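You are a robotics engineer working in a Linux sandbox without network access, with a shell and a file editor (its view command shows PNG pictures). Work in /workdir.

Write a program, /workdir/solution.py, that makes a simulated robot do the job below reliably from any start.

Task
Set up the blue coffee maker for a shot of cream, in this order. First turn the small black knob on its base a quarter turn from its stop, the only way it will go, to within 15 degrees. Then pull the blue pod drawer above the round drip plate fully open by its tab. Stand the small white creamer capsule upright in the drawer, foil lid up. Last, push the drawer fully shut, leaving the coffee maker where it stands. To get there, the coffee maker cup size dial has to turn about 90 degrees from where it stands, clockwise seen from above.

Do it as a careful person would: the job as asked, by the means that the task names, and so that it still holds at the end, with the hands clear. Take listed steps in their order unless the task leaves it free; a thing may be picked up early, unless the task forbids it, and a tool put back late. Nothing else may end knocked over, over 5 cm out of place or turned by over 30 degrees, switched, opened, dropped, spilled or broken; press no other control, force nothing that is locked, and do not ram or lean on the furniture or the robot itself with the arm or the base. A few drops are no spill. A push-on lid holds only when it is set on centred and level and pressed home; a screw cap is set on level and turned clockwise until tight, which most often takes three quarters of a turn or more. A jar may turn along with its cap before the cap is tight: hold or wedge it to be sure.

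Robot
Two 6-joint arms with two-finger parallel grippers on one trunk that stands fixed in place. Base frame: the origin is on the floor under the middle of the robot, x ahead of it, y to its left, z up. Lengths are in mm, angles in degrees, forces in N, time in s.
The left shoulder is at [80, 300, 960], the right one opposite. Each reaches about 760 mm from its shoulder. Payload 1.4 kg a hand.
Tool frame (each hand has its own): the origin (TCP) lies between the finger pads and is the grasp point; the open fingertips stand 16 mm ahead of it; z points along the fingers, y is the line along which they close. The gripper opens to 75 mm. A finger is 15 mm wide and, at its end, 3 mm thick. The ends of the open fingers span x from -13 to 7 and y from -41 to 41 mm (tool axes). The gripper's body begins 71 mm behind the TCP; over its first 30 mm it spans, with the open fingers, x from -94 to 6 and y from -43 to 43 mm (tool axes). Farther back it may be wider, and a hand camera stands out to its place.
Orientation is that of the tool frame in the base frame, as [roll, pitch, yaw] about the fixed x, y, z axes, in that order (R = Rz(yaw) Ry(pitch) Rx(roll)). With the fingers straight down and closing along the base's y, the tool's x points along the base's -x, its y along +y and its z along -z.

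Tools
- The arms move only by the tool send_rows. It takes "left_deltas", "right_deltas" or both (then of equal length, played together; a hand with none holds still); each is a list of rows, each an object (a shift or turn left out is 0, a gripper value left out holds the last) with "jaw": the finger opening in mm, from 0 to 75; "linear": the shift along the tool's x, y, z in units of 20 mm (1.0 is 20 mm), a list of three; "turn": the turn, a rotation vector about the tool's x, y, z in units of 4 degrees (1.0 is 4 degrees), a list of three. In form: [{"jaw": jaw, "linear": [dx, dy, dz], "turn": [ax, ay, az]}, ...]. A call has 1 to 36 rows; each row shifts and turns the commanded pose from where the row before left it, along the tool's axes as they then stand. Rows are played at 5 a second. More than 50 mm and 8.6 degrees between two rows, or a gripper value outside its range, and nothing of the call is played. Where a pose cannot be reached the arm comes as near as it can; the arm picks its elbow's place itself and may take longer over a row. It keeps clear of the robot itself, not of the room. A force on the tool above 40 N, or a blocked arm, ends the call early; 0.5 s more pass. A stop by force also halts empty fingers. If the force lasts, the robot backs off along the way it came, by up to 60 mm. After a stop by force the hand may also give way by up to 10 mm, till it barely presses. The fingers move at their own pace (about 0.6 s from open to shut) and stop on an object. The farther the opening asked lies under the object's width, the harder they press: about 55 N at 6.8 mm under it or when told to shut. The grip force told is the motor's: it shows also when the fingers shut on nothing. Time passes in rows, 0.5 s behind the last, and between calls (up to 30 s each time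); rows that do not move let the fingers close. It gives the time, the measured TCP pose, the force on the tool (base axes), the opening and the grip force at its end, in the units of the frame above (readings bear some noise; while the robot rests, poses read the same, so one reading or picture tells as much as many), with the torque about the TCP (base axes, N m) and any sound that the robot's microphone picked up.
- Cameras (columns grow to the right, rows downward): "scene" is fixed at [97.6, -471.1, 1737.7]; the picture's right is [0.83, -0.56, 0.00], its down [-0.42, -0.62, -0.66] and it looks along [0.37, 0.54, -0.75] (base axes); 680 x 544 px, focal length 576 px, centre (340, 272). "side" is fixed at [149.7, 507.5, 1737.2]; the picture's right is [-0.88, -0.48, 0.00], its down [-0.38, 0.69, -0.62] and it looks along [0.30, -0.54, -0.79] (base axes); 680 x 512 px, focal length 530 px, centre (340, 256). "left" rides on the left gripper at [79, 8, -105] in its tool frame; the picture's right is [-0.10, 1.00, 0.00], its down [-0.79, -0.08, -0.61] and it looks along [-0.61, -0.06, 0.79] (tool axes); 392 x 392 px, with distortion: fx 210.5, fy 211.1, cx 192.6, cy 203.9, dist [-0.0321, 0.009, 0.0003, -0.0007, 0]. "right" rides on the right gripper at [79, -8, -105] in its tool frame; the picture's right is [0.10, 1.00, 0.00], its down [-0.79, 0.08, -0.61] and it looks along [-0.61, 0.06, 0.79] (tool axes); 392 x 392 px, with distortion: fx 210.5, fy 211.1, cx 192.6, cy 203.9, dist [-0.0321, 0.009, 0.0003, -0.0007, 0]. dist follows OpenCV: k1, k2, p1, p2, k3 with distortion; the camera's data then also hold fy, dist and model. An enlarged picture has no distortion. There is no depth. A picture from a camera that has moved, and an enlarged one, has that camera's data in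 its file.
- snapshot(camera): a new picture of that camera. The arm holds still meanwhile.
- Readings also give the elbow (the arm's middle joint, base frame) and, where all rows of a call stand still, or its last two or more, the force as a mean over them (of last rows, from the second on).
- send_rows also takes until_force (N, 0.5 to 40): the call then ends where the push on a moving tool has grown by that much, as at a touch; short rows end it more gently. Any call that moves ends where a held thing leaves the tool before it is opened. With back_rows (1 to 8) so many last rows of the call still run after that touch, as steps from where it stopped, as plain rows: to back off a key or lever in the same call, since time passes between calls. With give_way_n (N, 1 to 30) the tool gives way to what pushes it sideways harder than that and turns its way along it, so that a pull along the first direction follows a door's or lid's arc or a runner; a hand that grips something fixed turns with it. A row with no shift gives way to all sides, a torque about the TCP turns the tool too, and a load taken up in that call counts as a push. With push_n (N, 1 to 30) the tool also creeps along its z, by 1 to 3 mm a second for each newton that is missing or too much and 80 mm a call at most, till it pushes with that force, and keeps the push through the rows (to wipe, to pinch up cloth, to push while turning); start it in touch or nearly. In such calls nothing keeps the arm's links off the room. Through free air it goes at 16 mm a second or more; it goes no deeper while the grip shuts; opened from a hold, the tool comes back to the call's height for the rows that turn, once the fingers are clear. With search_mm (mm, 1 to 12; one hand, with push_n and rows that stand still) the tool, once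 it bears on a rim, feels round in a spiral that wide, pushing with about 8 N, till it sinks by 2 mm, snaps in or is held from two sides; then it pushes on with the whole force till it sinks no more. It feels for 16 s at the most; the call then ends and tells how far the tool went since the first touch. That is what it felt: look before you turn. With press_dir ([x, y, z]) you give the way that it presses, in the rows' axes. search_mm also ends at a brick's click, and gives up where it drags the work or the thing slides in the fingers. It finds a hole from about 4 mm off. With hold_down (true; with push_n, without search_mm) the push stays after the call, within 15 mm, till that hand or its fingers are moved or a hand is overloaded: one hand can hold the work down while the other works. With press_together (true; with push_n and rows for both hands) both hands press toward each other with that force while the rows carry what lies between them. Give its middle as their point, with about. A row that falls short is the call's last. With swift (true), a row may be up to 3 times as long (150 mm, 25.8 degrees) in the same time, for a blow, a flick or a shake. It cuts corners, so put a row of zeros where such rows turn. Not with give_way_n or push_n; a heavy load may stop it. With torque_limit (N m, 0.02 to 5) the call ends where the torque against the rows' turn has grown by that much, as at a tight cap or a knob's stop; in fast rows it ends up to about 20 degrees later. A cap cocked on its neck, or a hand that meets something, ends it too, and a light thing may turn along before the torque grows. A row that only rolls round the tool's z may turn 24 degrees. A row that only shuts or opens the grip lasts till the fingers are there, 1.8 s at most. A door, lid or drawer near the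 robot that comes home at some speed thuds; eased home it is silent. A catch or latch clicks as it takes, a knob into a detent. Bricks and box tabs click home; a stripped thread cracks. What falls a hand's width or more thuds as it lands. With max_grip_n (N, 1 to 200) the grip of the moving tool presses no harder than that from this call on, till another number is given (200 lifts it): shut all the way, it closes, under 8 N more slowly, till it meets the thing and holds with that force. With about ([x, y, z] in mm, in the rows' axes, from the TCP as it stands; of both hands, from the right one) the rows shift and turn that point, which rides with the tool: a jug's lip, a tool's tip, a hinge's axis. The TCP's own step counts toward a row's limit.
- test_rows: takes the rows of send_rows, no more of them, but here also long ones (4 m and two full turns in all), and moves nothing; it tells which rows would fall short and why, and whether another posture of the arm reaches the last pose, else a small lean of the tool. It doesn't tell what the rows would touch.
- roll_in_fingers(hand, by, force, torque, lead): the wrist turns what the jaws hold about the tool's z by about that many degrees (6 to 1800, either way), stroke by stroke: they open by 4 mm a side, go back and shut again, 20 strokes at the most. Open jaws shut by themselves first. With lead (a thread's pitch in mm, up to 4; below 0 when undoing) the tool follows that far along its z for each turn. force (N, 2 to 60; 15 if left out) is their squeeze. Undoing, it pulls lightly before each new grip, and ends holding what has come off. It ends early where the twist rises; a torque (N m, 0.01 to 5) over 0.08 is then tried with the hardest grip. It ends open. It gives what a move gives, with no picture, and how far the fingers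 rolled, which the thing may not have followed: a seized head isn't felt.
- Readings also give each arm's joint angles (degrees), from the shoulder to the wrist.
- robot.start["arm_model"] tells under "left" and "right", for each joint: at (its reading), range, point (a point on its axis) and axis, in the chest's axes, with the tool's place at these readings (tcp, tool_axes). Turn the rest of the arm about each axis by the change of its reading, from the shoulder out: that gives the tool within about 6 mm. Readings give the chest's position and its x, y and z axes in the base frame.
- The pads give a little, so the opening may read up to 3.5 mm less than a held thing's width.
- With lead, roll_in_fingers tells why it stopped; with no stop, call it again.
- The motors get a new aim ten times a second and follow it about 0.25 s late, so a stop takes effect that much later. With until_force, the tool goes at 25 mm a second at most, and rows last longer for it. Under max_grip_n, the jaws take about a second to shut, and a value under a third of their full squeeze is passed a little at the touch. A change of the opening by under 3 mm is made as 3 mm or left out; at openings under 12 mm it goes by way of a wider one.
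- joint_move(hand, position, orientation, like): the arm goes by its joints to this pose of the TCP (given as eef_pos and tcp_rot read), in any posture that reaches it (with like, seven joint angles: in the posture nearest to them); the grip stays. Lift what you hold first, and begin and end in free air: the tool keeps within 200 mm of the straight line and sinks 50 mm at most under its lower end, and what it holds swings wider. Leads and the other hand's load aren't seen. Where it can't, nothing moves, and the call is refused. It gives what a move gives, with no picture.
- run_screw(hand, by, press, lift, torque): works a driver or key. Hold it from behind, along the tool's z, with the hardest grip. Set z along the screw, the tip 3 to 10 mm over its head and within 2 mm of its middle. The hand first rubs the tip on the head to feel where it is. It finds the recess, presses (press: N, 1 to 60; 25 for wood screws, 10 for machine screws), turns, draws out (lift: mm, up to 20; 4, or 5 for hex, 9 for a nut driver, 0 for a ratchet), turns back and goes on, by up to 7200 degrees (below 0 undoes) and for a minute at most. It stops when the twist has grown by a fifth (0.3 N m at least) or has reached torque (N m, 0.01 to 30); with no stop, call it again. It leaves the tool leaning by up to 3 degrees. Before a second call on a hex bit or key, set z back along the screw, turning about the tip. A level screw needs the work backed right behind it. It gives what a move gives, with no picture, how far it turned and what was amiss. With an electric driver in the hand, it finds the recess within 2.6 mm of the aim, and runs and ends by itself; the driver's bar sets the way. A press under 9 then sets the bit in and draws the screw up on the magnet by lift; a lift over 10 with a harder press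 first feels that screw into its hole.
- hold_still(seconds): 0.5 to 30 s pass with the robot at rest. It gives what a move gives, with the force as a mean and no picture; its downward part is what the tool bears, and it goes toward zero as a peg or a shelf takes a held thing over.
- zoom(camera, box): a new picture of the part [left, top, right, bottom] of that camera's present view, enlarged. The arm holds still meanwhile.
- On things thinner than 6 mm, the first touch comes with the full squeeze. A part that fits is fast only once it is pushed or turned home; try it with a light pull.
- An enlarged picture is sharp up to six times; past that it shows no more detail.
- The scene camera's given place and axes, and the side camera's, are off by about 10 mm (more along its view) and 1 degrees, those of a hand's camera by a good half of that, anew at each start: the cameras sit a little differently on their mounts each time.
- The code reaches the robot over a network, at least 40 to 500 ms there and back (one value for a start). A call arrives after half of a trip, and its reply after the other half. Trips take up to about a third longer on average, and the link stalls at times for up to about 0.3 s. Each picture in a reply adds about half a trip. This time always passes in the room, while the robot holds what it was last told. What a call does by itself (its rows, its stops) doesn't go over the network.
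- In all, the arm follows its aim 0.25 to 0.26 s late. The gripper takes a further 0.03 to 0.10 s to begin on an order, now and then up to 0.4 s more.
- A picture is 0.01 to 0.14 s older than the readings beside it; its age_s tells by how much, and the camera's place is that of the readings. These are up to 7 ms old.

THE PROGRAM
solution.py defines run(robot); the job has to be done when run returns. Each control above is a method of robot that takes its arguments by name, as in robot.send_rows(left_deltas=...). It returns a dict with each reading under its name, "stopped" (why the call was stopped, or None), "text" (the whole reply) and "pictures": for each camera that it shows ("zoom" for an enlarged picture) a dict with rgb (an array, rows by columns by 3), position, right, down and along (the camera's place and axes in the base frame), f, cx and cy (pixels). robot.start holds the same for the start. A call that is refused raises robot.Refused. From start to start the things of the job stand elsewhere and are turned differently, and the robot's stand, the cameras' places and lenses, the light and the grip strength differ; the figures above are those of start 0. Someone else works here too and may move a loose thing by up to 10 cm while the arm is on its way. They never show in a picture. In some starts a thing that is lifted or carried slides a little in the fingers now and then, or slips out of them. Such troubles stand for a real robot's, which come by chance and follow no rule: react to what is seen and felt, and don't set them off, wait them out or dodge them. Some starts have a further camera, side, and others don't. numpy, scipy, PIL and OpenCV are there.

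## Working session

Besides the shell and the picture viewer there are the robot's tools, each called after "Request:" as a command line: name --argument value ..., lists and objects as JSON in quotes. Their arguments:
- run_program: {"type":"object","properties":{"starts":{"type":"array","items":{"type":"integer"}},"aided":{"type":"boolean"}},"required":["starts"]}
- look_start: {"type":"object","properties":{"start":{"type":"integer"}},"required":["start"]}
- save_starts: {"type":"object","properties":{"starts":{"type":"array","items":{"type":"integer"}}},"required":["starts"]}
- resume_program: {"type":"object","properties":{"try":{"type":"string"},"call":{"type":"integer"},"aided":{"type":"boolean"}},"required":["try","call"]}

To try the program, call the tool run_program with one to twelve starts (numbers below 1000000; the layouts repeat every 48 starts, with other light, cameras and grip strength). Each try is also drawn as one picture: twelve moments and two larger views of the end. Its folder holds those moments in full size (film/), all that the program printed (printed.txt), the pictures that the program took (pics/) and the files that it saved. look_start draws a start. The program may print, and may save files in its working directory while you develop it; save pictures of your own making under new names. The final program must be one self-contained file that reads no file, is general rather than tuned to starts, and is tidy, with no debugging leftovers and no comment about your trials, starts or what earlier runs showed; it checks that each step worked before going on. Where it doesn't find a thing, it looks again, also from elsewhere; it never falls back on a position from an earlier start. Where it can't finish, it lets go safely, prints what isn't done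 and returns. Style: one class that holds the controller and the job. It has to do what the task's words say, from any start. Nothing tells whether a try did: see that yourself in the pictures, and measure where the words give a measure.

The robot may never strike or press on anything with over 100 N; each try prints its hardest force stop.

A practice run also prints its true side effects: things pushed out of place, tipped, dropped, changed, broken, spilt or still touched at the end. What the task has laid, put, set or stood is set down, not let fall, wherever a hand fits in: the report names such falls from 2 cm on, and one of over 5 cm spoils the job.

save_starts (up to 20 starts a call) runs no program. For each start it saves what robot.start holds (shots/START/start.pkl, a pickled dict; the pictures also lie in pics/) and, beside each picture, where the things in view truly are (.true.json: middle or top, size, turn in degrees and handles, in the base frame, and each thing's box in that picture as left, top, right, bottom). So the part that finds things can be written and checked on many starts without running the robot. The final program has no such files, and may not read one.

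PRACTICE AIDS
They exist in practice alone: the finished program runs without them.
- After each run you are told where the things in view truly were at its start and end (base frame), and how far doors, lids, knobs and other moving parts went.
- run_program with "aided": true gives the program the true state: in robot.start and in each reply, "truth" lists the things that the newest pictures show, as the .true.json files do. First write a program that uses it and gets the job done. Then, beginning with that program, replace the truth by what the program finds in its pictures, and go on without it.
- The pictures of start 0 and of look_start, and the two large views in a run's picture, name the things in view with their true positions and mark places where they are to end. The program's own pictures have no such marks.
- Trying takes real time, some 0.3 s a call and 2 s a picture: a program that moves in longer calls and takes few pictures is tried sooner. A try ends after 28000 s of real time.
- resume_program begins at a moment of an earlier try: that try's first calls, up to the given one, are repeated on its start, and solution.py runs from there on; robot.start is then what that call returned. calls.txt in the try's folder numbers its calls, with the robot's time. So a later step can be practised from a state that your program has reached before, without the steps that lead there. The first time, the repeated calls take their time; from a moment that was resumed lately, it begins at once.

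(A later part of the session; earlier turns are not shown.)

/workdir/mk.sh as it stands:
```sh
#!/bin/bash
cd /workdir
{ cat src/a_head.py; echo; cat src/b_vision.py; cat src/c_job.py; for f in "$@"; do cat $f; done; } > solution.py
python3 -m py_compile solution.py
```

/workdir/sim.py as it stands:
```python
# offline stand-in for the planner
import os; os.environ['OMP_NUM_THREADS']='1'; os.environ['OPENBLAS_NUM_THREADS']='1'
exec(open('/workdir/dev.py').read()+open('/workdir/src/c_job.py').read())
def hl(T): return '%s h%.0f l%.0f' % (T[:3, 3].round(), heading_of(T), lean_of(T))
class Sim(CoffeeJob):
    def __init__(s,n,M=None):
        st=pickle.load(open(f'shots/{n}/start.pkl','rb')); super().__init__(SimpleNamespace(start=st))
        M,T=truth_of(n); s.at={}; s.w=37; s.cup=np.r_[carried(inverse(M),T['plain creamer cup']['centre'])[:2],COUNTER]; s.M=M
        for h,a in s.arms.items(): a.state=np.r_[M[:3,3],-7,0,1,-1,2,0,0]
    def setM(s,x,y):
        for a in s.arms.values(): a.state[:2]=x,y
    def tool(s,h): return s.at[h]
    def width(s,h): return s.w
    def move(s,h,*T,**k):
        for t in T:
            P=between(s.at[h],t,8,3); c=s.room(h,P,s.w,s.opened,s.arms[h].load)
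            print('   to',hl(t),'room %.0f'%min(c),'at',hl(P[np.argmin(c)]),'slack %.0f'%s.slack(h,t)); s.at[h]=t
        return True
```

Request:
run_program --starts '[1,6,3]' --aided true

```text
start 1: the program ran to its end; ended at 382 s after 435 calls; force stops 0; side effects: creamer on the floor; creamer was dropped, not set down; picture: runs/023_start1/film.png
truly, at the start (base frame, mm): coffee maker cup size dial middle [619.0, 99.0, 997.0], turned to 0.0 degrees (shut 0.0, open 120.0); coffee maker pod drawer middle [660.0, 58.0, 1119.0], slid to 0.0 (shut 0.0, open 95.0); plain creamer cup middle [591.0, -104.0, 962.0], turned -30.0 degrees; sideboard drawer middle [631.0, 255.0, 804.0], slid to 0.0 (shut 0.0, open 254.0); silicone bar mat middle [675.0, 275.0, 951.0], turned 0.0 degrees; mug middle [639.0, 500.0, 1002.0], turned 0.0 degrees; coffee maker brew button middle [609.0, 26.0, 989.0], slid to -0.0 (shut 0.0, open 3.0); mug middle [745.0, 382.0, 1001.0], turned -75.0 degrees
truly, at the end (base frame, mm): coffee maker cup size dial middle [618.0, 99.0, 997.0], turned to 89.9 degrees (shut 0.0, open 120.0); coffee maker pod drawer middle [565.0, 70.0, 1119.0], slid to 95.0 (shut 0.0, open 95.0); plain creamer cup middle [669.0, -254.0, 12.0], turned 21.0 degrees; inside of the coffee maker pod drawer top [585.0, 67.0, 1111.0], turned -97.0 degrees; sideboard drawer middle [631.0, 255.0, 804.0], slid to 0.0 (shut 0.0, open 254.0); silicone bar mat middle [675.0, 275.0, 951.0], turned 0.0 degrees; mug middle [639.0, 500.0, 1002.0], turned 0.0 degrees; coffee maker brew button middle [608.0, 26.0, 990.0], slid to -0.0 (shut 0.0, open 3.0); mug middle [745.0, 382.0, 1001.0], turned -75.0 degrees
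truly, parts that move: coffee maker cup size dial turns from 0 (shut) to 120 (open) degrees: 0 at the start, 0 to 89.9 on the way, 89.9 at the end; coffee maker pod drawer slides from 0 (shut) to 95 (open) mm: 0 at the start, 0 to 95 on the way, 95 at the end; sideboard drawer slides from 0 (shut) to 254 (open) mm: 0 at the start, 0 to 0 on the way, 0 at the end; coffee maker brew button slides from 0 (shut) to 3 (open) mm: -0 at the start, -0 to -0 on the way, -0 at the end; coffee maker water lid turns from 0 (shut) to 100 (open) degrees: -0 at the start, -0 to -0 on the way, -0 at the end; air conditioner front grille turns from 0 (shut) to 85 (open) degrees: -0 at the start, -0 to -0 on the way, -0 at the end
                                                                                                                                                                                                                                                                                                                                                                                                                                                                                                                                                                                                                               
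                                                                                                                                                                                                                                                                                                                                                                                                                                                                                                                                                                                                                                                                                                                                                                                                                                                                                                                                                                                                                                                                                                                                                                                                                                                                                                                                                                                                                                                                                                                                                           

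cpu 88 ['ferry: the capsule is not where it was seen', 'load_capsule: the capsule is not where it was seen', 'check_load: the left hand does not hold the capsule', 'load_capsule: the left hand does not hold the capsule', 'capsule_is_in_drawer: no upright capsule was found', 'capsule_is_in_drawer: no upright capsule was found', 'capsule_is_in_drawer: no upright capsule was found']
H [140]

start 6: the program ran to its end; ended at 373 s after 374 calls; force stops 0; side effects: creamer tipped; picture: runs/023_start6/film.png
truly, at the start (base frame, mm): coffee maker cup size dial middle [569.0, 99.0, 997.0], turned to 0.0 degrees (shut 0.0, open 120.0); coffee maker pod drawer middle [610.0, 58.0, 1119.0], slid to 0.0 (shut 0.0, open 95.0); plain creamer cup middle [666.0, -91.0, 962.0], turned -147.0 degrees; sideboard drawer middle [581.0, 255.0, 804.0], slid to 0.0 (shut 0.0, open 254.0); silicone bar mat middle [625.0, 275.0, 951.0], turned 0.0 degrees; mug middle [589.0, 500.0, 1002.0], turned 0.0 degrees; coffee maker brew button middle [559.0, 26.0, 989.0], slid to -0.0 (shut 0.0, open 3.0); mug middle [695.0, 382.0, 1001.0], turned -75.0 degrees
truly, at the end (base frame, mm): coffee maker cup size dial middle [568.0, 99.0, 997.0], turned to 89.8 degrees (shut 0.0, open 120.0); coffee maker pod drawer middle [515.0, 69.0, 1119.0], slid to 95.0 (shut 0.0, open 95.0); plain creamer cup middle [625.0, -90.0, 966.0], turned -101.0 degrees; inside of the coffee maker pod drawer top [535.0, 67.0, 1111.0], turned -97.0 degrees; sideboard drawer middle [581.0, 255.0, 804.0], slid to 0.0 (shut 0.0, open 254.0); silicone bar mat middle [625.0, 275.0, 951.0], turned 0.0 degrees; mug middle [589.0, 500.0, 1002.0], turned 0.0 degrees; coffee maker brew button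 middle [558.0, 26.0, 990.0], slid to -0.0 (shut 0.0, open 3.0); mug middle [695.0, 382.0, 1001.0], turned -75.0 degrees
truly, parts that move: coffee maker cup size dial turns from 0 (shut) to 120 (open) degrees: 0 at the start, 0 to 89.8 on the way, 89.8 at the end; coffee maker pod drawer slides from 0 (shut) to 95 (open) mm: 0 at the start, 0 to 95 on the way, 95 at the end; sideboard drawer slides from 0 (shut) to 254 (open) mm: 0 at the start, 0 to 0 on the way, 0 at the end; coffee maker brew button slides from 0 (shut) to 3 (open) mm: -0 at the start, -0 to -0 on the way, -0 at the end; coffee maker water lid turns from 0 (shut) to 100 (open) degrees: -0 at the start, -0 to -0 on the way, -0 at the end; air conditioner front grille turns from 0 (shut) to 85 (open) degrees: -0 at the start, -0 to -0 on the way, -0 at the end
                                                                                                                                                                                                                                                                                                                                                                                                                                                                                                                                                                                                                                                                                                                                   
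                                                                                                                                                                                                                                                                                                                                                                                                                                                                                                                                                                                                                                                                                                                                                                                                                                                                                                                                                                                                                                                                                                                                                                                                                                                                                                                                                                                                                                                                                                                                                           

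cpu 73 ['check_load: the right hand does not hold the capsule', 'load_capsule: the right hand does not hold the capsule', 'capsule_is_in_drawer: no upright capsule was found', 'capsule_is_in_drawer: no upright capsule was found', 'capsule_is_in_drawer: no upright capsule was found']
H [40]

start 3: the program ran to its end; ended at 367 s after 382 calls; force stops 0; side effects: creamer tipped; creamer on the floor; creamer was dropped, not set down; picture: runs/023_start3/film.png
truly, at the start (base frame, mm): coffee maker cup size dial middle [569.0, 49.0, 997.0], turned to 0.0 degrees (shut 0.0, open 120.0); coffee maker pod drawer middle [610.0, 8.0, 1119.0], slid to 0.0 (shut 0.0, open 95.0); plain creamer cup middle [495.0, -99.0, 962.0], turned -37.0 degrees; sideboard drawer middle [581.0, 205.0, 804.0], slid to 0.0 (shut 0.0, open 254.0); mug middle [589.0, 450.0, 1002.0], turned 0.0 degrees; coffee maker brew button middle [559.0, -24.0, 989.0], slid to -0.0 (shut 0.0, open 3.0); silicone bar mat middle [625.0, 225.0, 951.0], turned 0.0 degrees; mug middle [695.0, 332.0, 1001.0], turned -75.0 degrees; coffee maker middle [641.0, 4.0, 1088.0], turned -97.0 degrees
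truly, at the end (base frame, mm): coffee maker cup size dial middle [569.0, 50.0, 997.0], turned to 89.5 degrees (shut 0.0, open 120.0); coffee maker pod drawer middle [516.0, 20.0, 1119.0], slid to 94.9 (shut 0.0, open 95.0); plain creamer cup middle [519.0, -107.0, 16.0], turned 87.0 degrees; inside of the coffee maker pod drawer top [535.0, 17.0, 1111.0], turned -97.0 degrees; sideboard drawer middle [581.0, 205.0, 804.0], slid to 0.0 (shut 0.0, open 254.0); mug middle [589.0, 450.0, 1002.0], turned 0.0 degrees; coffee maker brew button middle [558.0, -24.0, 990.0], slid to -0.0 (shut 0.0, open 3.0); silicone bar mat middle [625.0, 225.0, 951.0], turned 0.0 degrees; mug middle [695.0, 332.0, 1001.0], turned -75.0 degrees; coffee maker middle [641.0, 4.0, 1088.0], turned -97.0 degrees
truly, parts that move: coffee maker cup size dial turns from 0 (shut) to 120 (open) degrees: 0 at the start, 0 to 89.5 on the way, 89.5 at the end; coffee maker pod drawer slides from 0 (shut) to 95 (open) mm: 0 at the start, 0 to 95 on the way, 94.9 at the end; sideboard drawer slides from 0 (shut) to 254 (open) mm: 0 at the start, 0 to 0 on the way, 0 at the end; coffee maker brew button slides from 0 (shut) to 3 (open) mm: -0 at the start, -0 to -0 on the way, -0 at the end; coffee maker water lid turns from 0 (shut) to 100 (open) degrees: -0 at the start, -0 to -0 on the way, -0 at the end; air conditioner front grille turns from 0 (shut) to 85 (open) degrees: -0 at the start, -0 to -0 on the way, -0 at the end
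                                                                                                                                                                                                                                                                                                                                                                                                                                                                                                                                                                                                                                                                                                                                     
                                                                                                                                                                                                                                                                                                                                                                                                                                                                                                                                                                                                                                                                                                                                                                                                                                                                                                                                                                                                                                                                                                                                                                                                                                                                                                                                                                                                                                                                                                                                                           

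cpu 73 ['check_load: the left hand does not hold the capsule', 'load_capsule: the left hand does not hold the capsule', 'capsule_is_in_drawer: no upright capsule was found', 'capsule_is_in_drawer: no upright capsule was found', 'capsule_is_in_drawer: no upright capsule was found']
H [40]
```

```bash
cd /workdir && grep -h "Not done\|not clear" runs/023_start*/printed.txt; ./mk.sh && grep -n "truth\|pickle\|imwrite\|open(" solution.py; grep -c "^class " solution.py; wc -l solution.py
```

```text
Not done: stand the capsule in the drawer; shut the drawer. Reason: no upright capsule was found.
Not done: stand the capsule in the drawer; shut the drawer. Reason: no upright capsule was found.
Not done: stand the capsule in the drawer; shut the drawer. Reason: no upright capsule was found.
1
1324 solution.py
```

Request:
run_program --starts '[40,41,42,43,44,46,203,317,1234,5021,70012,888001]'

```text
start 40: the program ran to its end; ended at 260 s after 162 calls; force stops 0; side effects: none; picture: runs/024_start40/film.png
truly, at the start (base frame, mm): coffee maker cup size dial middle [619.0, 99.0, 997.0], turned to 0.0 degrees (shut 0.0, open 120.0); coffee maker pod drawer middle [660.0, 58.0, 1119.0], slid to 0.0 (shut 0.0, open 95.0); plain creamer cup middle [689.0, -84.0, 962.0], turned 46.0 degrees; sideboard drawer middle [631.0, 255.0, 804.0], slid to 0.0 (shut 0.0, open 254.0); silicone bar mat middle [675.0, 275.0, 951.0], turned 0.0 degrees; mug middle [639.0, 500.0, 1002.0], turned 0.0 degrees; coffee maker brew button middle [609.0, 26.0, 989.0], slid to -0.0 (shut 0.0, open 3.0); mug middle [745.0, 382.0, 1001.0], turned -75.0 degrees
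truly, at the end (base frame, mm): coffee maker cup size dial middle [619.0, 99.0, 997.0], turned to 90.0 degrees (shut 0.0, open 120.0); coffee maker pod drawer middle [660.0, 57.0, 1119.0], slid to 0.0 (shut 0.0, open 95.0); plain creamer cup middle [678.0, 55.0, 1124.0], turned 72.0 degrees; sideboard drawer middle [631.0, 255.0, 804.0], slid to 0.0 (shut 0.0, open 254.0); silicone bar mat middle [675.0, 275.0, 951.0], turned 0.0 degrees; mug middle [639.0, 500.0, 1002.0], turned 0.0 degrees; coffee maker brew button middle [609.0, 25.0, 989.0], slid to -0.0 (shut 0.0, open 3.0); mug middle [745.0, 382.0, 1001.0], turned -75.0 degrees
truly, parts that move: coffee maker cup size dial turns from 0 (shut) to 120 (open) degrees: 0 at the start, 0 to 90 on the way, 90 at the end; coffee maker pod drawer slides from 0 (shut) to 95 (open) mm: 0 at the start, 0 to 95 on the way, 0 at the end; sideboard drawer slides from 0 (shut) to 254 (open) mm: 0 at the start, 0 to 0 on the way, 0 at the end; coffee maker brew button slides from 0 (shut) to 3 (open) mm: -0 at the start, -0 to -0 on the way, -0 at the end; coffee maker water lid turns from 0 (shut) to 100 (open) degrees: -0 at the start, -0 to -0 on the way, -0 at the end; air conditioner front grille turns from 0 (shut) to 85 (open) degrees: -0 at the start, -0 to -0 on the way, -0 at the end

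start 41: the program ran to its end; ended at 190 s after 133 calls; force stops 0; side effects: none; picture: runs/024_start41/film.png
truly, at the start (base frame, mm): coffee maker cup size dial middle [619.0, 49.0, 997.0], turned to 0.0 degrees (shut 0.0, open 120.0); coffee maker pod drawer middle [660.0, 8.0, 1119.0], slid to 0.0 (shut 0.0, open 95.0); plain creamer cup middle [561.0, -124.0, 962.0], turned -171.0 degrees; sideboard drawer middle [631.0, 205.0, 804.0], slid to 0.0 (shut 0.0, open 254.0); mug middle [639.0, 450.0, 1002.0], turned 0.0 degrees; silicone bar mat middle [675.0, 225.0, 951.0], turned 0.0 degrees; coffee maker brew button middle [609.0, -24.0, 989.0], slid to -0.0 (shut 0.0, open 3.0); mug middle [745.0, 332.0, 1001.0], turned -75.0 degrees; quail figurine middle [733.0, 550.0, 1025.0], turned 170.0 degrees
truly, at the end (base frame, mm): coffee maker cup size dial middle [618.0, 50.0, 997.0], turned to 90.6 degrees (shut 0.0, open 120.0); coffee maker pod drawer middle [660.0, 9.0, 1119.0], slid to 0.0 (shut 0.0, open 95.0); plain creamer cup middle [683.0, 6.0, 1124.0], turned -173.0 degrees; sideboard drawer middle [631.0, 205.0, 804.0], slid to 0.0 (shut 0.0, open 254.0); mug middle [639.0, 450.0, 1002.0], turned 0.0 degrees; silicone bar mat middle [675.0, 225.0, 951.0], turned 0.0 degrees; coffee maker brew button middle [608.0, -23.0, 989.0], slid to -0.0 (shut 0.0, open 3.0); mug middle [745.0, 332.0, 1001.0], turned -75.0 degrees; quail figurine middle [733.0, 550.0, 1025.0], turned 170.0 degrees
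truly, parts that move: coffee maker cup size dial turns from 0 (shut) to 120 (open) degrees: 0 at the start, 0 to 90.6 on the way, 90.6 at the end; coffee maker pod drawer slides from 0 (shut) to 95 (open) mm: 0 at the start, 0 to 95 on the way, 0 at the end; sideboard drawer slides from 0 (shut) to 254 (open) mm: 0 at the start, 0 to 0 on the way, 0 at the end; coffee maker brew button slides from 0 (shut) to 3 (open) mm: -0 at the start, -0 to -0 on the way, -0 at the end; coffee maker water lid turns from 0 (shut) to 100 (open) degrees: -0 at the start, -0 to -0 on the way, -0 at the end; air conditioner front grille turns from 0 (shut) to 85 (open) degrees: -0 at the start, -0 to -0 on the way, -0 at the end

start 42: the program ran to its end; ended at 294 s after 163 calls; force stops 0; side effects: none; picture: runs/024_start42/film.png
truly, at the start (base frame, mm): coffee maker cup size dial middle [619.0, 99.0, 997.0], turned to 0.0 degrees (shut 0.0, open 120.0); coffee maker pod drawer middle [660.0, 58.0, 1119.0], slid to 0.0 (shut 0.0, open 95.0); plain creamer cup middle [628.0, -112.0, 962.0], turned -92.0 degrees; sideboard drawer middle [631.0, 255.0, 804.0], slid to 0.0 (shut 0.0, open 254.0); silicone bar mat middle [675.0, 275.0, 951.0], turned 0.0 degrees; mug middle [639.0, 500.0, 1002.0], turned 0.0 degrees; coffee maker brew button middle [609.0, 26.0, 989.0], slid to -0.0 (shut 0.0, open 3.0); mug middle [745.0, 382.0, 1001.0], turned -75.0 degrees
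truly, at the end (base frame, mm): coffee maker cup size dial middle [619.0, 100.0, 997.0], turned to 89.9 degrees (shut 0.0, open 120.0); coffee maker pod drawer middle [660.0, 58.0, 1119.0], slid to 0.0 (shut 0.0, open 95.0); plain creamer cup middle [678.0, 56.0, 1124.0], turned -68.0 degrees; sideboard drawer middle [631.0, 255.0, 804.0], slid to 0.0 (shut 0.0, open 254.0); silicone bar mat middle [675.0, 275.0, 951.0], turned 0.0 degrees; mug middle [639.0, 500.0, 1002.0], turned 0.0 degrees; coffee maker brew button middle [608.0, 26.0, 989.0], slid to -0.0 (shut 0.0, open 3.0); mug middle [745.0, 382.0, 1001.0], turned -75.0 degrees
truly, parts that move: coffee maker cup size dial turns from 0 (shut) to 120 (open) degrees: 0 at the start, 0 to 89.9 on the way, 89.9 at the end; coffee maker pod drawer slides from 0 (shut) to 95 (open) mm: 0 at the start, 0 to 95 on the way, 0 at the end; sideboard drawer slides from 0 (shut) to 254 (open) mm: 0 at the start, 0 to 0 on the way, 0 at the end; coffee maker brew button slides from 0 (shut) to 3 (open) mm: -0 at the start, -0 to -0 on the way, -0 at the end; coffee maker water lid turns from 0 (shut) to 100 (open) degrees: -0 at the start, -0 to -0 on the way, -0 at the end; air conditioner front grille turns from 0 (shut) to 85 (open) degrees: -0 at the start, -0 to -0 on the way, -0 at the end

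start 43: the program ran to its end; ended at 207 s after 130 calls; force stops 0; side effects: none; picture: runs/024_start43/film.png
truly, at the start (base frame, mm): coffee maker cup size dial middle [619.0, 99.0, 997.0], turned to 0.0 degrees (shut 0.0, open 120.0); coffee maker pod drawer middle [660.0, 58.0, 1119.0], slid to 0.0 (shut 0.0, open 95.0); plain creamer cup middle [568.0, -75.0, 962.0], turned 95.0 degrees; sideboard drawer middle [631.0, 255.0, 804.0], slid to 0.0 (shut 0.0, open 254.0); silicone bar mat middle [675.0, 275.0, 951.0], turned 0.0 degrees; mug middle [639.0, 500.0, 1002.0], turned 0.0 degrees; coffee maker brew button middle [609.0, 26.0, 989.0], slid to -0.0 (shut 0.0, open 3.0); mug middle [745.0, 382.0, 1001.0], turned -75.0 degrees
truly, at the end (base frame, mm): coffee maker cup size dial middle [619.0, 100.0, 997.0], turned to 89.5 degrees (shut 0.0, open 120.0); coffee maker pod drawer middle [660.0, 58.0, 1119.0], slid to 0.0 (shut 0.0, open 95.0); plain creamer cup middle [678.0, 58.0, 1124.0], turned 104.0 degrees; sideboard drawer middle [631.0, 255.0, 804.0], slid to 0.0 (shut 0.0, open 254.0); silicone bar mat middle [675.0, 275.0, 951.0], turned 0.0 degrees; mug middle [639.0, 500.0, 1002.0], turned 0.0 degrees; coffee maker brew button middle [609.0, 26.0, 989.0], slid to -0.0 (shut 0.0, open 3.0); mug middle [745.0, 382.0, 1001.0], turned -75.0 degrees
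truly, parts that move: coffee maker cup size dial turns from 0 (shut) to 120 (open) degrees: 0 at the start, 0 to 89.5 on the way, 89.5 at the end; coffee maker pod drawer slides from 0 (shut) to 95 (open) mm: 0 at the start, 0 to 95 on the way, 0 at the end; sideboard drawer slides from 0 (shut) to 254 (open) mm: 0 at the start, 0 to 0 on the way, 0 at the end; coffee maker brew button slides from 0 (shut) to 3 (open) mm: -0 at the start, -0 to -0 on the way, -0 at the end; coffee maker water lid turns from 0 (shut) to 100 (open) degrees: -0 at the start, -0 to -0 on the way, -0 at the end; air conditioner front grille turns from 0 (shut) to 85 (open) degrees: -0 at the start, -0 to -0 on the way, -0 at the end

start 44: the program ran to its end; ended at 245 s after 150 calls; force stops 0; side effects: none; picture: runs/024_start44/film.png
truly, at the start (base frame, mm): coffee maker cup size dial middle [569.0, 149.0, 997.0], turned to 0.0 degrees (shut 0.0, open 120.0); coffee maker pod drawer middle [610.0, 108.0, 1119.0], slid to 0.0 (shut 0.0, open 95.0); plain creamer cup middle [666.0, -29.0, 962.0], turned 130.0 degrees; sideboard drawer middle [581.0, 305.0, 804.0], slid to 0.0 (shut 0.0, open 254.0); silicone bar mat middle [625.0, 325.0, 951.0], turned 0.0 degrees; coffee maker brew button middle [559.0, 76.0, 989.0], slid to -0.0 (shut 0.0, open 3.0); mug middle [589.0, 550.0, 1002.0], turned 0.0 degrees; mug middle [695.0, 432.0, 1001.0], turned -75.0 degrees
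truly, at the end (base frame, mm): coffee maker cup size dial middle [569.0, 149.0, 997.0], turned to 89.9 degrees (shut 0.0, open 120.0); coffee maker pod drawer middle [610.0, 108.0, 1119.0], slid to 0.0 (shut 0.0, open 95.0); plain creamer cup middle [719.0, 3.0, 962.0], turned 135.0 degrees; sideboard drawer middle [581.0, 305.0, 804.0], slid to 0.0 (shut 0.0, open 254.0); silicone bar mat middle [625.0, 325.0, 951.0], turned 0.0 degrees; coffee maker brew button middle [559.0, 76.0, 989.0], slid to -0.0 (shut 0.0, open 3.0); mug middle [589.0, 550.0, 1002.0], turned 0.0 degrees; mug middle [695.0, 432.0, 1001.0], turned -75.0 degrees
truly, parts that move: coffee maker cup size dial turns from 0 (shut) to 120 (open) degrees: 0 at the start, 0 to 89.9 on the way, 89.9 at the end; coffee maker pod drawer slides from 0 (shut) to 95 (open) mm: 0 at the start, 0 to 0 on the way, 0 at the end; sideboard drawer slides from 0 (shut) to 254 (open) mm: 0 at the start, 0 to 0 on the way, 0 at the end; coffee maker brew button slides from 0 (shut) to 3 (open) mm: -0 at the start, -0 to -0 on the way, -0 at the end; coffee maker water lid turns from 0 (shut) to 100 (open) degrees: -0 at the start, -0 to -0 on the way, -0 at the end
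Not done: bring the capsule within reach; open the drawer; stand the capsule in the drawer; shut the drawer. Reason: the right hand does not get to the capsule.

start 46: the program ran to its end; ended at 221 s after 147 calls; force stops 0; side effects: none; picture: runs/024_start46/film.png
truly, at the start (base frame, mm): coffee maker cup size dial middle [619.0, 149.0, 997.0], turned to 0.0 degrees (shut 0.0, open 120.0); coffee maker pod drawer middle [660.0, 108.0, 1119.0], slid to 0.0 (shut 0.0, open 95.0); plain creamer cup middle [540.0, -61.0, 962.0], turned 56.0 degrees; sideboard drawer middle [631.0, 305.0, 804.0], slid to 0.0 (shut 0.0, open 254.0); silicone bar mat middle [675.0, 325.0, 951.0], turned 0.0 degrees; coffee maker brew button middle [609.0, 76.0, 989.0], slid to -0.0 (shut 0.0, open 3.0); mug middle [639.0, 550.0, 1002.0], turned 0.0 degrees; coffee maker middle [691.0, 104.0, 1088.0], turned -97.0 degrees
truly, at the end (base frame, mm): coffee maker cup size dial middle [619.0, 150.0, 997.0], turned to 89.8 degrees (shut 0.0, open 120.0); coffee maker pod drawer middle [660.0, 108.0, 1119.0], slid to 0.0 (shut 0.0, open 95.0); plain creamer cup middle [678.0, 107.0, 1124.0], turned 53.0 degrees; sideboard drawer middle [631.0, 305.0, 804.0], slid to 0.0 (shut 0.0, open 254.0); silicone bar mat middle [675.0, 325.0, 951.0], turned 0.0 degrees; coffee maker brew button middle [609.0, 76.0, 989.0], slid to -0.0 (shut 0.0, open 3.0); mug middle [639.0, 550.0, 1002.0], turned 0.0 degrees; coffee maker middle [691.0, 104.0, 1088.0], turned -97.0 degrees
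truly, parts that move: coffee maker cup size dial turns from 0 (shut) to 120 (open) degrees: 0 at the start, 0 to 89.8 on the way, 89.8 at the end; coffee maker pod drawer slides from 0 (shut) to 95 (open) mm: 0 at the start, 0 to 95 on the way, 0 at the end; sideboard drawer slides from 0 (shut) to 254 (open) mm: 0 at the start, 0 to 0 on the way, 0 at the end; coffee maker brew button slides from 0 (shut) to 3 (open) mm: -0 at the start, -0 to -0 on the way, -0 at the end; coffee maker water lid turns from 0 (shut) to 100 (open) degrees: -0 at the start, -0 to -0 on the way, -0 at the end; air conditioner front grille turns from 0 (shut) to 85 (open) degrees: -0 at the start, -0 to -0 on the way, -0 at the end

start 203: the program ran to its end; ended at 242 s after 136 calls; force stops 0; side effects: none; picture: runs/024_start203/film.png
truly, at the start (base frame, mm): coffee maker cup size dial middle [669.0, 49.0, 997.0], turned to 0.0 degrees (shut 0.0, open 120.0); coffee maker pod drawer middle [710.0, 8.0, 1119.0], slid to 0.0 (shut 0.0, open 95.0); plain creamer cup middle [703.0, -125.0, 962.0], turned -85.0 degrees; sideboard drawer middle [681.0, 205.0, 804.0], slid to 0.0 (shut 0.0, open 254.0); mug middle [689.0, 450.0, 1002.0], turned 0.0 degrees; silicone bar mat middle [725.0, 225.0, 951.0], turned 0.0 degrees; coffee maker brew button middle [659.0, -24.0, 989.0], slid to -0.0 (shut 0.0, open 3.0); mug middle [795.0, 332.0, 1001.0], turned -75.0 degrees
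truly, at the end (base frame, mm): coffee maker cup size dial middle [668.0, 49.0, 997.0], turned to 89.7 degrees (shut 0.0, open 120.0); coffee maker pod drawer middle [710.0, 8.0, 1119.0], slid to 0.0 (shut 0.0, open 95.0); plain creamer cup middle [731.0, 5.0, 1124.0], turned -78.0 degrees; sideboard drawer middle [681.0, 205.0, 804.0], slid to 0.0 (shut 0.0, open 254.0); mug middle [689.0, 450.0, 1002.0], turned 0.0 degrees; silicone bar mat middle [725.0, 225.0, 951.0], turned 0.0 degrees; coffee maker brew button middle [658.0, -24.0, 989.0], slid to -0.0 (shut 0.0, open 3.0); mug middle [795.0, 332.0, 1001.0], turned -75.0 degrees
truly, parts that move: coffee maker cup size dial turns from 0 (shut) to 120 (open) degrees: 0 at the start, 0 to 89.7 on the way, 89.7 at the end; coffee maker pod drawer slides from 0 (shut) to 95 (open) mm: 0 at the start, 0 to 95 on the way, 0 at the end; sideboard drawer slides from 0 (shut) to 254 (open) mm: 0 at the start, 0 to 0 on the way, 0 at the end; coffee maker brew button slides from 0 (shut) to 3 (open) mm: -0 at the start, -0 to -0 on the way, -0 at the end; coffee maker water lid turns from 0 (shut) to 100 (open) degrees: -0 at the start, -0 to -0 on the way, -0 at the end; air conditioner front grille turns from 0 (shut) to 85 (open) degrees: -0 at the start, -0 to -0 on the way, -0 at the end

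start 317: the program ran to its end; ended at 195 s after 138 calls; force stops 0; side effects: none; picture: runs/024_start317/film.png
truly, at the start (base frame, mm): coffee maker cup size dial middle [569.0, 49.0, 997.0], turned to 0.0 degrees (shut 0.0, open 120.0); coffee maker pod drawer middle [610.0, 8.0, 1119.0], slid to 0.0 (shut 0.0, open 95.0); plain creamer cup middle [653.0, -133.0, 962.0], turned 75.0 degrees; sideboard drawer middle [581.0, 205.0, 804.0], slid to 0.0 (shut 0.0, open 254.0); mug middle [589.0, 450.0, 1002.0], turned 0.0 degrees; silicone bar mat middle [625.0, 225.0, 951.0], turned 0.0 degrees; coffee maker brew button middle [559.0, -24.0, 989.0], slid to -0.0 (shut 0.0, open 3.0); mug middle [695.0, 332.0, 1001.0], turned -75.0 degrees; coffee maker middle [641.0, 4.0, 1088.0], turned -97.0 degrees
truly, at the end (base frame, mm): coffee maker cup size dial middle [569.0, 50.0, 997.0], turned to 90.4 degrees (shut 0.0, open 120.0); coffee maker pod drawer middle [610.0, 8.0, 1119.0], slid to 0.0 (shut 0.0, open 95.0); plain creamer cup middle [628.0, 5.0, 1124.0], turned 52.0 degrees; sideboard drawer middle [581.0, 205.0, 804.0], slid to 0.0 (shut 0.0, open 254.0); mug middle [589.0, 450.0, 1002.0], turned 0.0 degrees; silicone bar mat middle [625.0, 225.0, 951.0], turned 0.0 degrees; coffee maker brew button middle [559.0, -24.0, 989.0], slid to -0.0 (shut 0.0, open 3.0); mug middle [695.0, 332.0, 1001.0], turned -75.0 degrees; coffee maker middle [641.0, 4.0, 1088.0], turned -97.0 degrees
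truly, parts that move: coffee maker cup size dial turns from 0 (shut) to 120 (open) degrees: 0 at the start, 0 to 90.4 on the way, 90.4 at the end; coffee maker pod drawer slides from 0 (shut) to 95 (open) mm: 0 at the start, 0 to 95 on the way, 0 at the end; sideboard drawer slides from 0 (shut) to 254 (open) mm: 0 at the start, 0 to 0 on the way, 0 at the end; coffee maker brew button slides from 0 (shut) to 3 (open) mm: -0 at the start, -0 to -0 on the way, -0 at the end; coffee maker water lid turns from 0 (shut) to 100 (open) degrees: -0 at the start, -0 to -0 on the way, -0 at the end; air conditioner front grille turns from 0 (shut) to 85 (open) degrees: -0 at the start, -0 to -0 on the way, -0 at the end

start 1234: the program ran to its end; ended at 247 s after 175 calls; force stops 0; side effects: none; picture: runs/024_start1234/film.png
truly, at the start (base frame, mm): coffee maker cup size dial middle [619.0, 99.0, 997.0], turned to 0.0 degrees (shut 0.0, open 120.0); coffee maker pod drawer middle [660.0, 58.0, 1119.0], slid to 0.0 (shut 0.0, open 95.0); plain creamer cup middle [706.0, -103.0, 962.0], turned 165.0 degrees; sideboard drawer middle [631.0, 255.0, 804.0], slid to 0.0 (shut 0.0, open 254.0); silicone bar mat middle [675.0, 275.0, 951.0], turned 0.0 degrees; mug middle [639.0, 500.0, 1002.0], turned 0.0 degrees; coffee maker brew button middle [609.0, 26.0, 989.0], slid to -0.0 (shut 0.0, open 3.0); mug middle [745.0, 382.0, 1001.0], turned -75.0 degrees
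truly, at the end (base frame, mm): coffee maker cup size dial middle [618.0, 99.0, 997.0], turned to 90.7 degrees (shut 0.0, open 120.0); coffee maker pod drawer middle [660.0, 58.0, 1119.0], slid to 0.0 (shut 0.0, open 95.0); plain creamer cup middle [677.0, 57.0, 1124.0], turned -179.0 degrees; sideboard drawer middle [631.0, 255.0, 804.0], slid to 0.0 (shut 0.0, open 254.0); silicone bar mat middle [675.0, 275.0, 951.0], turned 0.0 degrees; mug middle [639.0, 500.0, 1002.0], turned 0.0 degrees; coffee maker brew button middle [608.0, 26.0, 989.0], slid to -0.0 (shut 0.0, open 3.0); mug middle [745.0, 382.0, 1001.0], turned -75.0 degrees; coffee maker middle [691.0, 54.0, 1088.0], turned -97.0 degrees
truly, parts that move: coffee maker cup size dial turns from 0 (shut) to 120 (open) degrees: 0 at the start, 0 to 90.7 on the way, 90.7 at the end; coffee maker pod drawer slides from 0 (shut) to 95 (open) mm: 0 at the start, 0 to 95 on the way, 0 at the end; sideboard drawer slides from 0 (shut) to 254 (open) mm: 0 at the start, 0 to 0 on the way, 0 at the end; coffee maker brew button slides from 0 (shut) to 3 (open) mm: -0 at the start, -0 to -0 on the way, -0 at the end; coffee maker water lid turns from 0 (shut) to 100 (open) degrees: -0 at the start, -0 to -0 on the way, -0 at the end; air conditioner front grille turns from 0 (shut) to 85 (open) degrees: -0 at the start, -0 to -0 on the way, -0 at the end

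start 5021: the program ran to its end; ended at 196 s after 140 calls; force stops 0; side effects: none; picture: runs/024_start5021/film.png
truly, at the start (base frame, mm): coffee maker cup size dial middle [569.0, 49.0, 997.0], turned to 0.0 degrees (shut 0.0, open 120.0); coffee maker pod drawer middle [610.0, 8.0, 1119.0], slid to 0.0 (shut 0.0, open 95.0); plain creamer cup middle [653.0, -133.0, 962.0], turned 75.0 degrees; sideboard drawer middle [581.0, 205.0, 804.0], slid to 0.0 (shut 0.0, open 254.0); mug middle [589.0, 450.0, 1002.0], turned 0.0 degrees; coffee maker brew button middle [559.0, -24.0, 989.0], slid to -0.0 (shut 0.0, open 3.0); silicone bar mat middle [625.0, 225.0, 951.0], turned 0.0 degrees; mug middle [695.0, 332.0, 1001.0], turned -75.0 degrees; coffee maker middle [641.0, 4.0, 1088.0], turned -97.0 degrees
truly, at the end (base frame, mm): coffee maker cup size dial middle [569.0, 50.0, 997.0], turned to 89.2 degrees (shut 0.0, open 120.0); coffee maker pod drawer middle [610.0, 8.0, 1119.0], slid to 0.0 (shut 0.0, open 95.0); plain creamer cup middle [630.0, 7.0, 1124.0], turned 54.0 degrees; sideboard drawer middle [581.0, 205.0, 804.0], slid to 0.0 (shut 0.0, open 254.0); mug middle [589.0, 450.0, 1002.0], turned 0.0 degrees; coffee maker brew button middle [558.0, -24.0, 989.0], slid to -0.0 (shut 0.0, open 3.0); silicone bar mat middle [625.0, 225.0, 951.0], turned 0.0 degrees; mug middle [695.0, 332.0, 1001.0], turned -75.0 degrees; coffee maker middle [641.0, 4.0, 1088.0], turned -97.0 degrees
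truly, parts that move: coffee maker cup size dial turns from 0 (shut) to 120 (open) degrees: 0 at the start, 0 to 89.2 on the way, 89.2 at the end; coffee maker pod drawer slides from 0 (shut) to 95 (open) mm: 0 at the start, 0 to 95 on the way, 0 at the end; sideboard drawer slides from 0 (shut) to 254 (open) mm: 0 at the start, 0 to 0 on the way, 0 at the end; coffee maker brew button slides from 0 (shut) to 3 (open) mm: -0 at the start, -0 to -0 on the way, -0 at the end; coffee maker water lid turns from 0 (shut) to 100 (open) degrees: -0 at the start, -0 to -0 on the way, -0 at the end; air conditioner front grille turns from 0 (shut) to 85 (open) degrees: -0 at the start, -0 to -0 on the way, -0 at the end

start 70012: the program ran to its end; ended at 190 s after 140 calls; force stops 0; side effects: none; picture: runs/024_start70012/film.png
truly, at the start (base frame, mm): coffee maker cup size dial middle [619.0, -1.0, 997.0], turned to 0.0 degrees (shut 0.0, open 120.0); coffee maker pod drawer middle [660.0, -42.0, 1119.0], slid to 0.0 (shut 0.0, open 95.0); plain creamer cup middle [627.0, -205.0, 962.0], turned -93.0 degrees; mug middle [639.0, 400.0, 1002.0], turned 0.0 degrees; sideboard drawer middle [631.0, 155.0, 804.0], slid to 0.0 (shut 0.0, open 254.0); silicone bar mat middle [675.0, 175.0, 951.0], turned 0.0 degrees; coffee maker brew button middle [609.0, -74.0, 989.0], slid to -0.0 (shut 0.0, open 3.0); mug middle [745.0, 282.0, 1001.0], turned -75.0 degrees; quail figurine middle [733.0, 500.0, 1025.0], turned 170.0 degrees; coffee maker middle [691.0, -46.0, 1088.0], turned -97.0 degrees
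truly, at the end (base frame, mm): coffee maker cup size dial middle [618.0, 0.0, 997.0], turned to 89.2 degrees (shut 0.0, open 120.0); coffee maker pod drawer middle [660.0, -42.0, 1119.0], slid to 0.0 (shut 0.0, open 95.0); plain creamer cup middle [679.0, -44.0, 1124.0], turned -107.0 degrees; mug middle [639.0, 400.0, 1002.0], turned 0.0 degrees; sideboard drawer middle [631.0, 155.0, 804.0], slid to 0.0 (shut 0.0, open 254.0); silicone bar mat middle [675.0, 175.0, 951.0], turned 0.0 degrees; coffee maker brew button middle [608.0, -73.0, 989.0], slid to -0.0 (shut 0.0, open 3.0); mug middle [745.0, 282.0, 1001.0], turned -75.0 degrees; quail figurine middle [733.0, 500.0, 1025.0], turned 170.0 degrees; coffee maker middle [691.0, -46.0, 1088.0], turned -97.0 degrees
truly, parts that move: coffee maker cup size dial turns from 0 (shut) to 120 (open) degrees: 0 at the start, 0 to 89.2 on the way, 89.2 at the end; coffee maker pod drawer slides from 0 (shut) to 95 (open) mm: 0 at the start, 0 to 95 on the way, 0 at the end; sideboard drawer slides from 0 (shut) to 254 (open) mm: 0 at the start, 0 to 0 on the way, 0 at the end; coffee maker brew button slides from 0 (shut) to 3 (open) mm: -0 at the start, -0 to -0 on the way, -0 at the end; coffee maker water lid turns from 0 (shut) to 100 (open) degrees: -0 at the start, -0 to -0 on the way, -0 at the end; air conditioner front grille turns from 0 (shut) to 85 (open) degrees: -0 at the start, -0 to -0 on the way, -0 at the end

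start 888001: the program ran to its end; ended at 294 s after 190 calls; force stops 0; side effects: none; picture: runs/024_start888001/film.png
truly, at the start (base frame, mm): coffee maker cup size dial middle [619.0, 99.0, 997.0], turned to 0.0 degrees (shut 0.0, open 120.0); coffee maker pod drawer middle [660.0, 58.0, 1119.0], slid to 0.0 (shut 0.0, open 95.0); plain creamer cup middle [591.0, -104.0, 962.0], turned -30.0 degrees; sideboard drawer middle [631.0, 255.0, 804.0], slid to 0.0 (shut 0.0, open 254.0); silicone bar mat middle [675.0, 275.0, 951.0], turned 0.0 degrees; mug middle [639.0, 500.0, 1002.0], turned 0.0 degrees; coffee maker brew button middle [609.0, 26.0, 989.0], slid to -0.0 (shut 0.0, open 3.0); mug middle [745.0, 382.0, 1001.0], turned -75.0 degrees
truly, at the end (base frame, mm): coffee maker cup size dial middle [619.0, 98.0, 997.0], turned to 90.5 degrees (shut 0.0, open 120.0); coffee maker pod drawer middle [660.0, 57.0, 1119.0], slid to 0.1 (shut 0.0, open 95.0); plain creamer cup middle [680.0, 54.0, 1124.0], turned -32.0 degrees; sideboard drawer middle [631.0, 255.0, 804.0], slid to 0.0 (shut 0.0, open 254.0); silicone bar mat middle [675.0, 275.0, 951.0], turned 0.0 degrees; mug middle [639.0, 500.0, 1002.0], turned 0.0 degrees; coffee maker brew button middle [609.0, 25.0, 989.0], slid to -0.0 (shut 0.0, open 3.0); mug middle [745.0, 382.0, 1001.0], turned -75.0 degrees
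truly, parts that move: coffee maker cup size dial turns from 0 (shut) to 120 (open) degrees: 0 at the start, 0 to 90.5 on the way, 90.5 at the end; coffee maker pod drawer slides from 0 (shut) to 95 (open) mm: 0 at the start, 0 to 95 on the way, 0.1 at the end; sideboard drawer slides from 0 (shut) to 254 (open) mm: 0 at the start, 0 to 0 on the way, 0 at the end; coffee maker brew button slides from 0 (shut) to 3 (open) mm: -0 at the start, -0 to -0 on the way, -0 at the end; coffee maker water lid turns from 0 (shut) to 100 (open) degrees: -0 at the start, -0 to -0 on the way, -0 at the end; air conditioner front grille turns from 0 (shut) to 85 (open) degrees: -0 at the start, -0 to -0 on the way, -0 at the end
```

View /workdir/runs/024_start44/film.png

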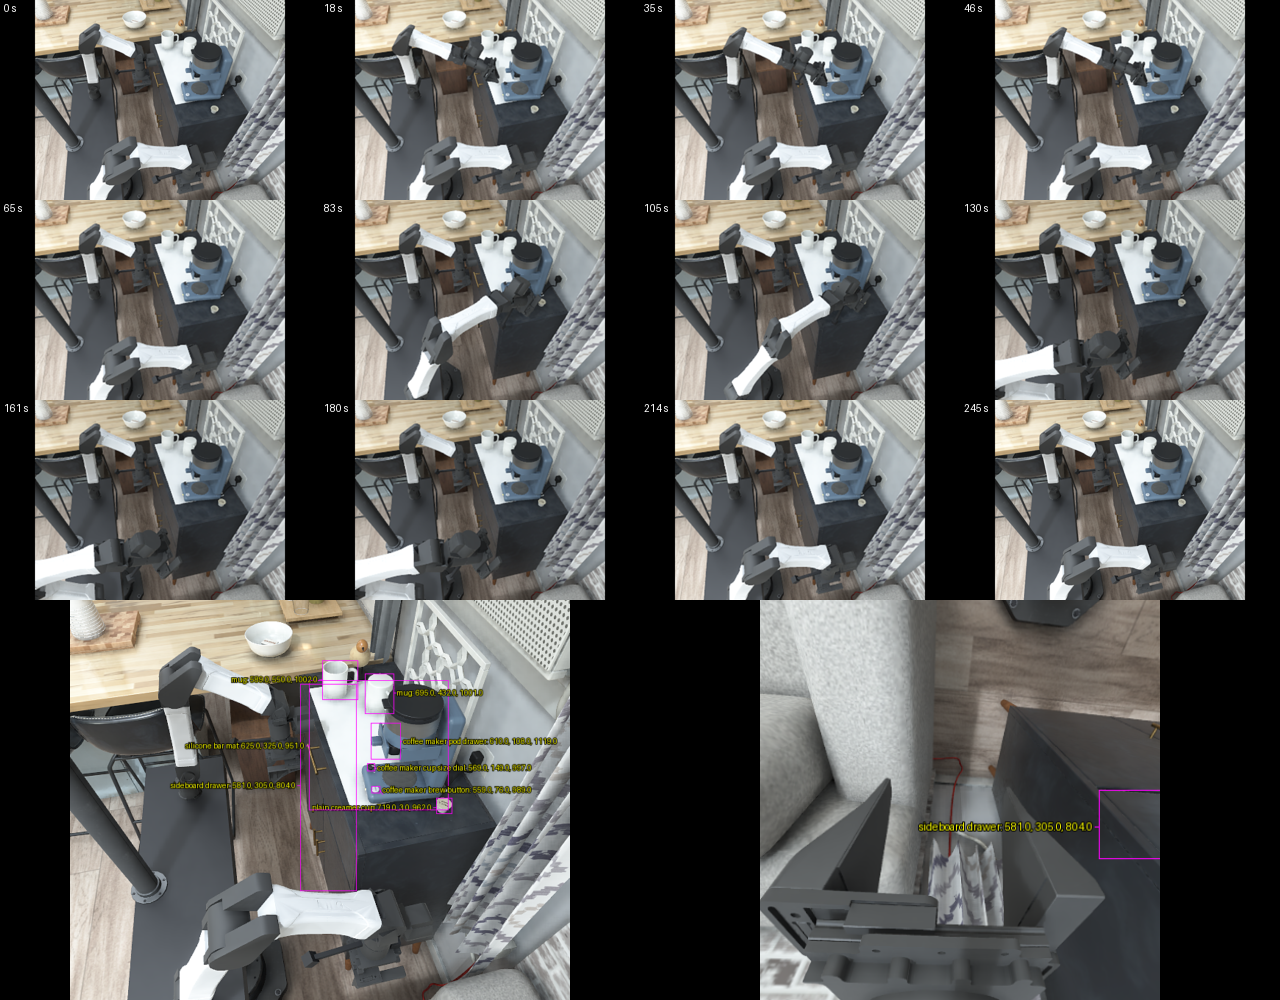

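```bash
cd /workdir && cp solution.py solution_v1.py && cat runs/024_start44/calls.txt | awk '{printf "%s:%s:%s ", $1,$2,substr($4,1,4)}'; echo; cat t21.py; cat t22.py
```

```text
1:0.2:zoom 2:3.1:zoom 3:3.5:zoom 4:5.8:zoom 5:6.2:zoom 6:6.6:zoom 7:7.0:zoom 8:7.2:zoom 9:10.1:send 10:12.5:send 11:12.6:zoom 12:12.8:zoom 13:15.6:send 14:15.7:zoom 15:18.4:send 16:18.5:zoom 17:20.3:send 18:20.4:zoom 19:22.2:send 20:23.0:send 21:24.4:send 22:27.2:send 23:28.0:send 24:29.6:send 25:31.7:send 26:32.5:send 27:32.6:zoom 28:33.6:send 29:34.4:send 30:35.2:send 31:36.7:send 32:39.5:send 33:40.2:send 34:41.8:send 35:43.8:send 36:44.6:send 37:44.7:zoom 38:45.8:send 39:47.1:send 40:50.0:send 41:50.7:send 42:52.3:send 43:54.4:send 44:56.2:send 45:59.6:send 46:62.5:send 47:62.5:zoom 48:63.0:zoom 49:63.4:zoom 50:63.5:zoom 51:63.7:zoom 52:64.1:zoom 53:64.6:zoom 54:65.0:zoom 55:70.8:send 56:74.2:send 57:74.3:zoom 58:74.6:zoom 59:77.3:send 60:77.4:zoom 61:80.9:send 62:81.0:zoom 63:81.3:zoom 64:83.4:send 65:88.4:send 66:91.2:send 67:91.3:zoom 68:91.7:zoom 69:92.1:zoom 70:92.5:zoom 71:99.7:send 72:105.1:send 73:105.2:zoom 74:105.6:zoom 75:108.4:send 76:108.6:zoom 77:110.2:send 78:110.3:zoom 79:111.8:send 80:113.0:send 81:119.3:send 82:122.1:send 83:122.2:zoom 84:122.7:zoom 85:123.2:zoom 86:123.7:zoom 87:130.4:send 88:136.0:send 89:136.1:zoom 90:136.5:zoom 91:139.2:send 92:139.2:zoom 93:140.9:send 94:141.0:zoom 95:142.4:send 96:143.6:send 97:149.7:send 98:152.5:send 99:152.6:zoom 100:153.0:zoom 101:153.4:zoom 102:153.8:zoom 103:160.6:send 104:165.9:send 105:166.1:zoom 106:166.4:zoom 107:169.1:send 108:169.2:zoom 109:170.9:send 110:171.0:zoom 111:172.5:send 112:173.9:send 113:180.0:send 114:182.8:send 115:182.9:zoom 116:183.3:zoom 117:183.7:zoom 118:184.1:zoom 119:190.9:send 120:196.2:send 121:196.3:zoom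 122:196.7:zoom 123:199.6:send 124:199.6:zoom 125:202.0:send 126:202.1:zoom 127:203.6:send 128:204.8:send 129:210.9:send 130:213.7:send 131:213.8:zoom 132:214.2:zoom 133:214.6:zoom 134:215.1:zoom 135:221.8:send 136:227.1:send 137:227.2:zoom 138:227.6:zoom 139:230.3:send 140:230.4:zoom 141:232.4:send 142:232.5:zoom 143:233.9:send 144:235.3:send 145:241.3:send 146:244.1:send 147:244.2:zoom 148:244.5:zoom 149:244.9:zoom 150:245.4:zoom 
exec(open('sim.py').read())
s=Sim(26)
for x in (641,691,741):
  for y in (-46,4,54,104):
    s.setM(x,y); t=time.time(); o='%d %4d'%(x,y)
    for h in SIDES:
        p=s.plan_place(h); o+=' | %s %s m%.0f sl%.0f'%(h[0],hl(p.pose)[-9:],p.merit,s.slack(h,p.pose))
    o+=' | handover '+' '.join('%3.0f/%3.0f'%(s.plan_pick('left',p,95).merit,s.plan_pick('right',p,0).merit) for p in HANDOVERS)
    print(o,'%.1fs'%(time.time()-t))
exec(open('sim.py').read())
for n in range(int(sys.argv[1]),int(sys.argv[2])):
    s=Sim(n); t=time.time(); s.foot=s.cup; e=s.plan_errand(); h=e.hand
    p=s.plan_pick(h,s.cup,0 if e.place is not None else 95)
    w=carried(s.M,s.cup); sh=s.arms[h].chain.points[1]
    print('%2d'%n,s.M[:2,3].round(),s.cup[:2].round(),'base',w[:2].round(),'R%.0f'%np.linalg.norm((w-sh)[:2]),h[0],None if e.place is None else e.place[:2],'pick',hl(p.pose)[-8:],'m%.0f sl%.0f'%(p.merit,s.slack(h,p.pose)),'%.1fs'%(time.time()-t))
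```

```bash
cd /workdir && cat sim.py; ls shots | tr '\n' ' '; python3 - <<'EOF'
import glob,re
for f in sorted(glob.glob('runs/0*/printed.txt')):
    t=open(f).read()
    if 'not where it was seen' in t:
        sp=[tuple(round(float(x)) for x in m.split()[:2]) for m in re.findall(r'spot_capsule \w+ 300 -> \[(.*?)\]',t)]
        u=[]
        for p in sp:
            if not u or abs(p[0]-u[-1][0])+abs(p[1]-u[-1][1])>8: u.append(p)
        print(f.split('/')[1],u)
EOF
ls runs | tr '\n' ' '
```

```text
# offline stand-in for the planner
import os; os.environ['OMP_NUM_THREADS']='1'; os.environ['OPENBLAS_NUM_THREADS']='1'
exec(open('/workdir/dev.py').read()+open('/workdir/src/c_job.py').read())
def hl(T): return '%s h%.0f l%.0f' % (T[:3, 3].round(), heading_of(T), lean_of(T))
class Sim(CoffeeJob):
    def __init__(s,n,M=None):
        st=pickle.load(open(f'shots/{n}/start.pkl','rb')); super().__init__(SimpleNamespace(start=st))
        M,T=truth_of(n); s.at={}; s.w=37; s.cup=np.r_[carried(inverse(M),T['plain creamer cup']['centre'])[:2],COUNTER]; s.M=M
        for h,a in s.arms.items(): a.state=np.r_[M[:3,3],-7,0,1,-1,2,0,0]
    def setM(s,x,y):
        for a in s.arms.values(): a.state[:2]=x,y
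    def tool(s,h): return s.at[h]
    def width(s,h): return s.w
    def move(s,h,*T,**k):
        for t in T:
            P=between(s.at[h],t,8,3); c=s.room(h,P,s.w,s.opened,s.arms[h].load)
            print('   to',hl(t),'room %.0f'%min(c),'at',hl(P[np.argmin(c)]),'slack %.0f'%s.slack(h,t)); s.at[h]=t
        return True
0 1 10 1025 1026 1027 1028 106 108 109 11 110 111 112 12 13 14 15 16 17 18 19 2 20 21 22 23 24 25 26 27 28 29 3 30 31 32 33 34 35 36 37 38 39 4 49 5 500013 500015 500016 500019 52 54 55 56 57 6 7 8 9 011_start33 [(54, -151)]
014_start34 [(35, -154), (-56, -154), (-122, -138)]
018_start30 [(24, -124), (-118, -137), (-55, -123)]
018_start35 [(-128, -173), (-54, -138), (-121, -138)]
018_start45 [(-123, -125), (-140, -137), (-67, -152), (-143, -136)]
021_start21 [(57, -153), (-36, -126)]
021_start9 [(-61, -142), (32, -109), (-136, -134)]
022_start1 [(-80, -170), (-37, -115), (-124, -134)]
023_start1 [(-81, -170), (-10, -147), (-122, -135)]
003_start0 004_start5 005_start0 005_start1 005_start26 005_start39 005_start4 006_start0 006_start26 007_start0 008_start0 009_start0 009_start1 009_start26 010_start0 010_start11 010_start22 010_start26 011_start2 011_start22 011_start28 011_start3 011_start33 011_start5 012_start33 013_start13 014_start32 014_start33 014_start34 014_start5 016_start106 016_start108 016_start109 016_start110 016_start111 016_start112 016_start49 016_start52 016_start54 016_start55 016_start56 016_start57 017_start10 017_start18 017_start4 018_start17 018_start19 018_start20 018_start21 018_start23 018_start25 018_start27 018_start30 018_start35 018_start37 018_start39 018_start45 019_start24 019_start29 019_start31 019_start36 019_start38 019_start47 020_start1 020_start14 020_start6 021_start2 021_start21 021_start9 022_start1 022_start6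 023_start1 023_start3 023_start6 024_start1234 024_start203 024_start317 024_start40 024_start41 024_start42 024_start43 024_start44 024_start46 024_start5021 024_start70012 024_start888001 
```

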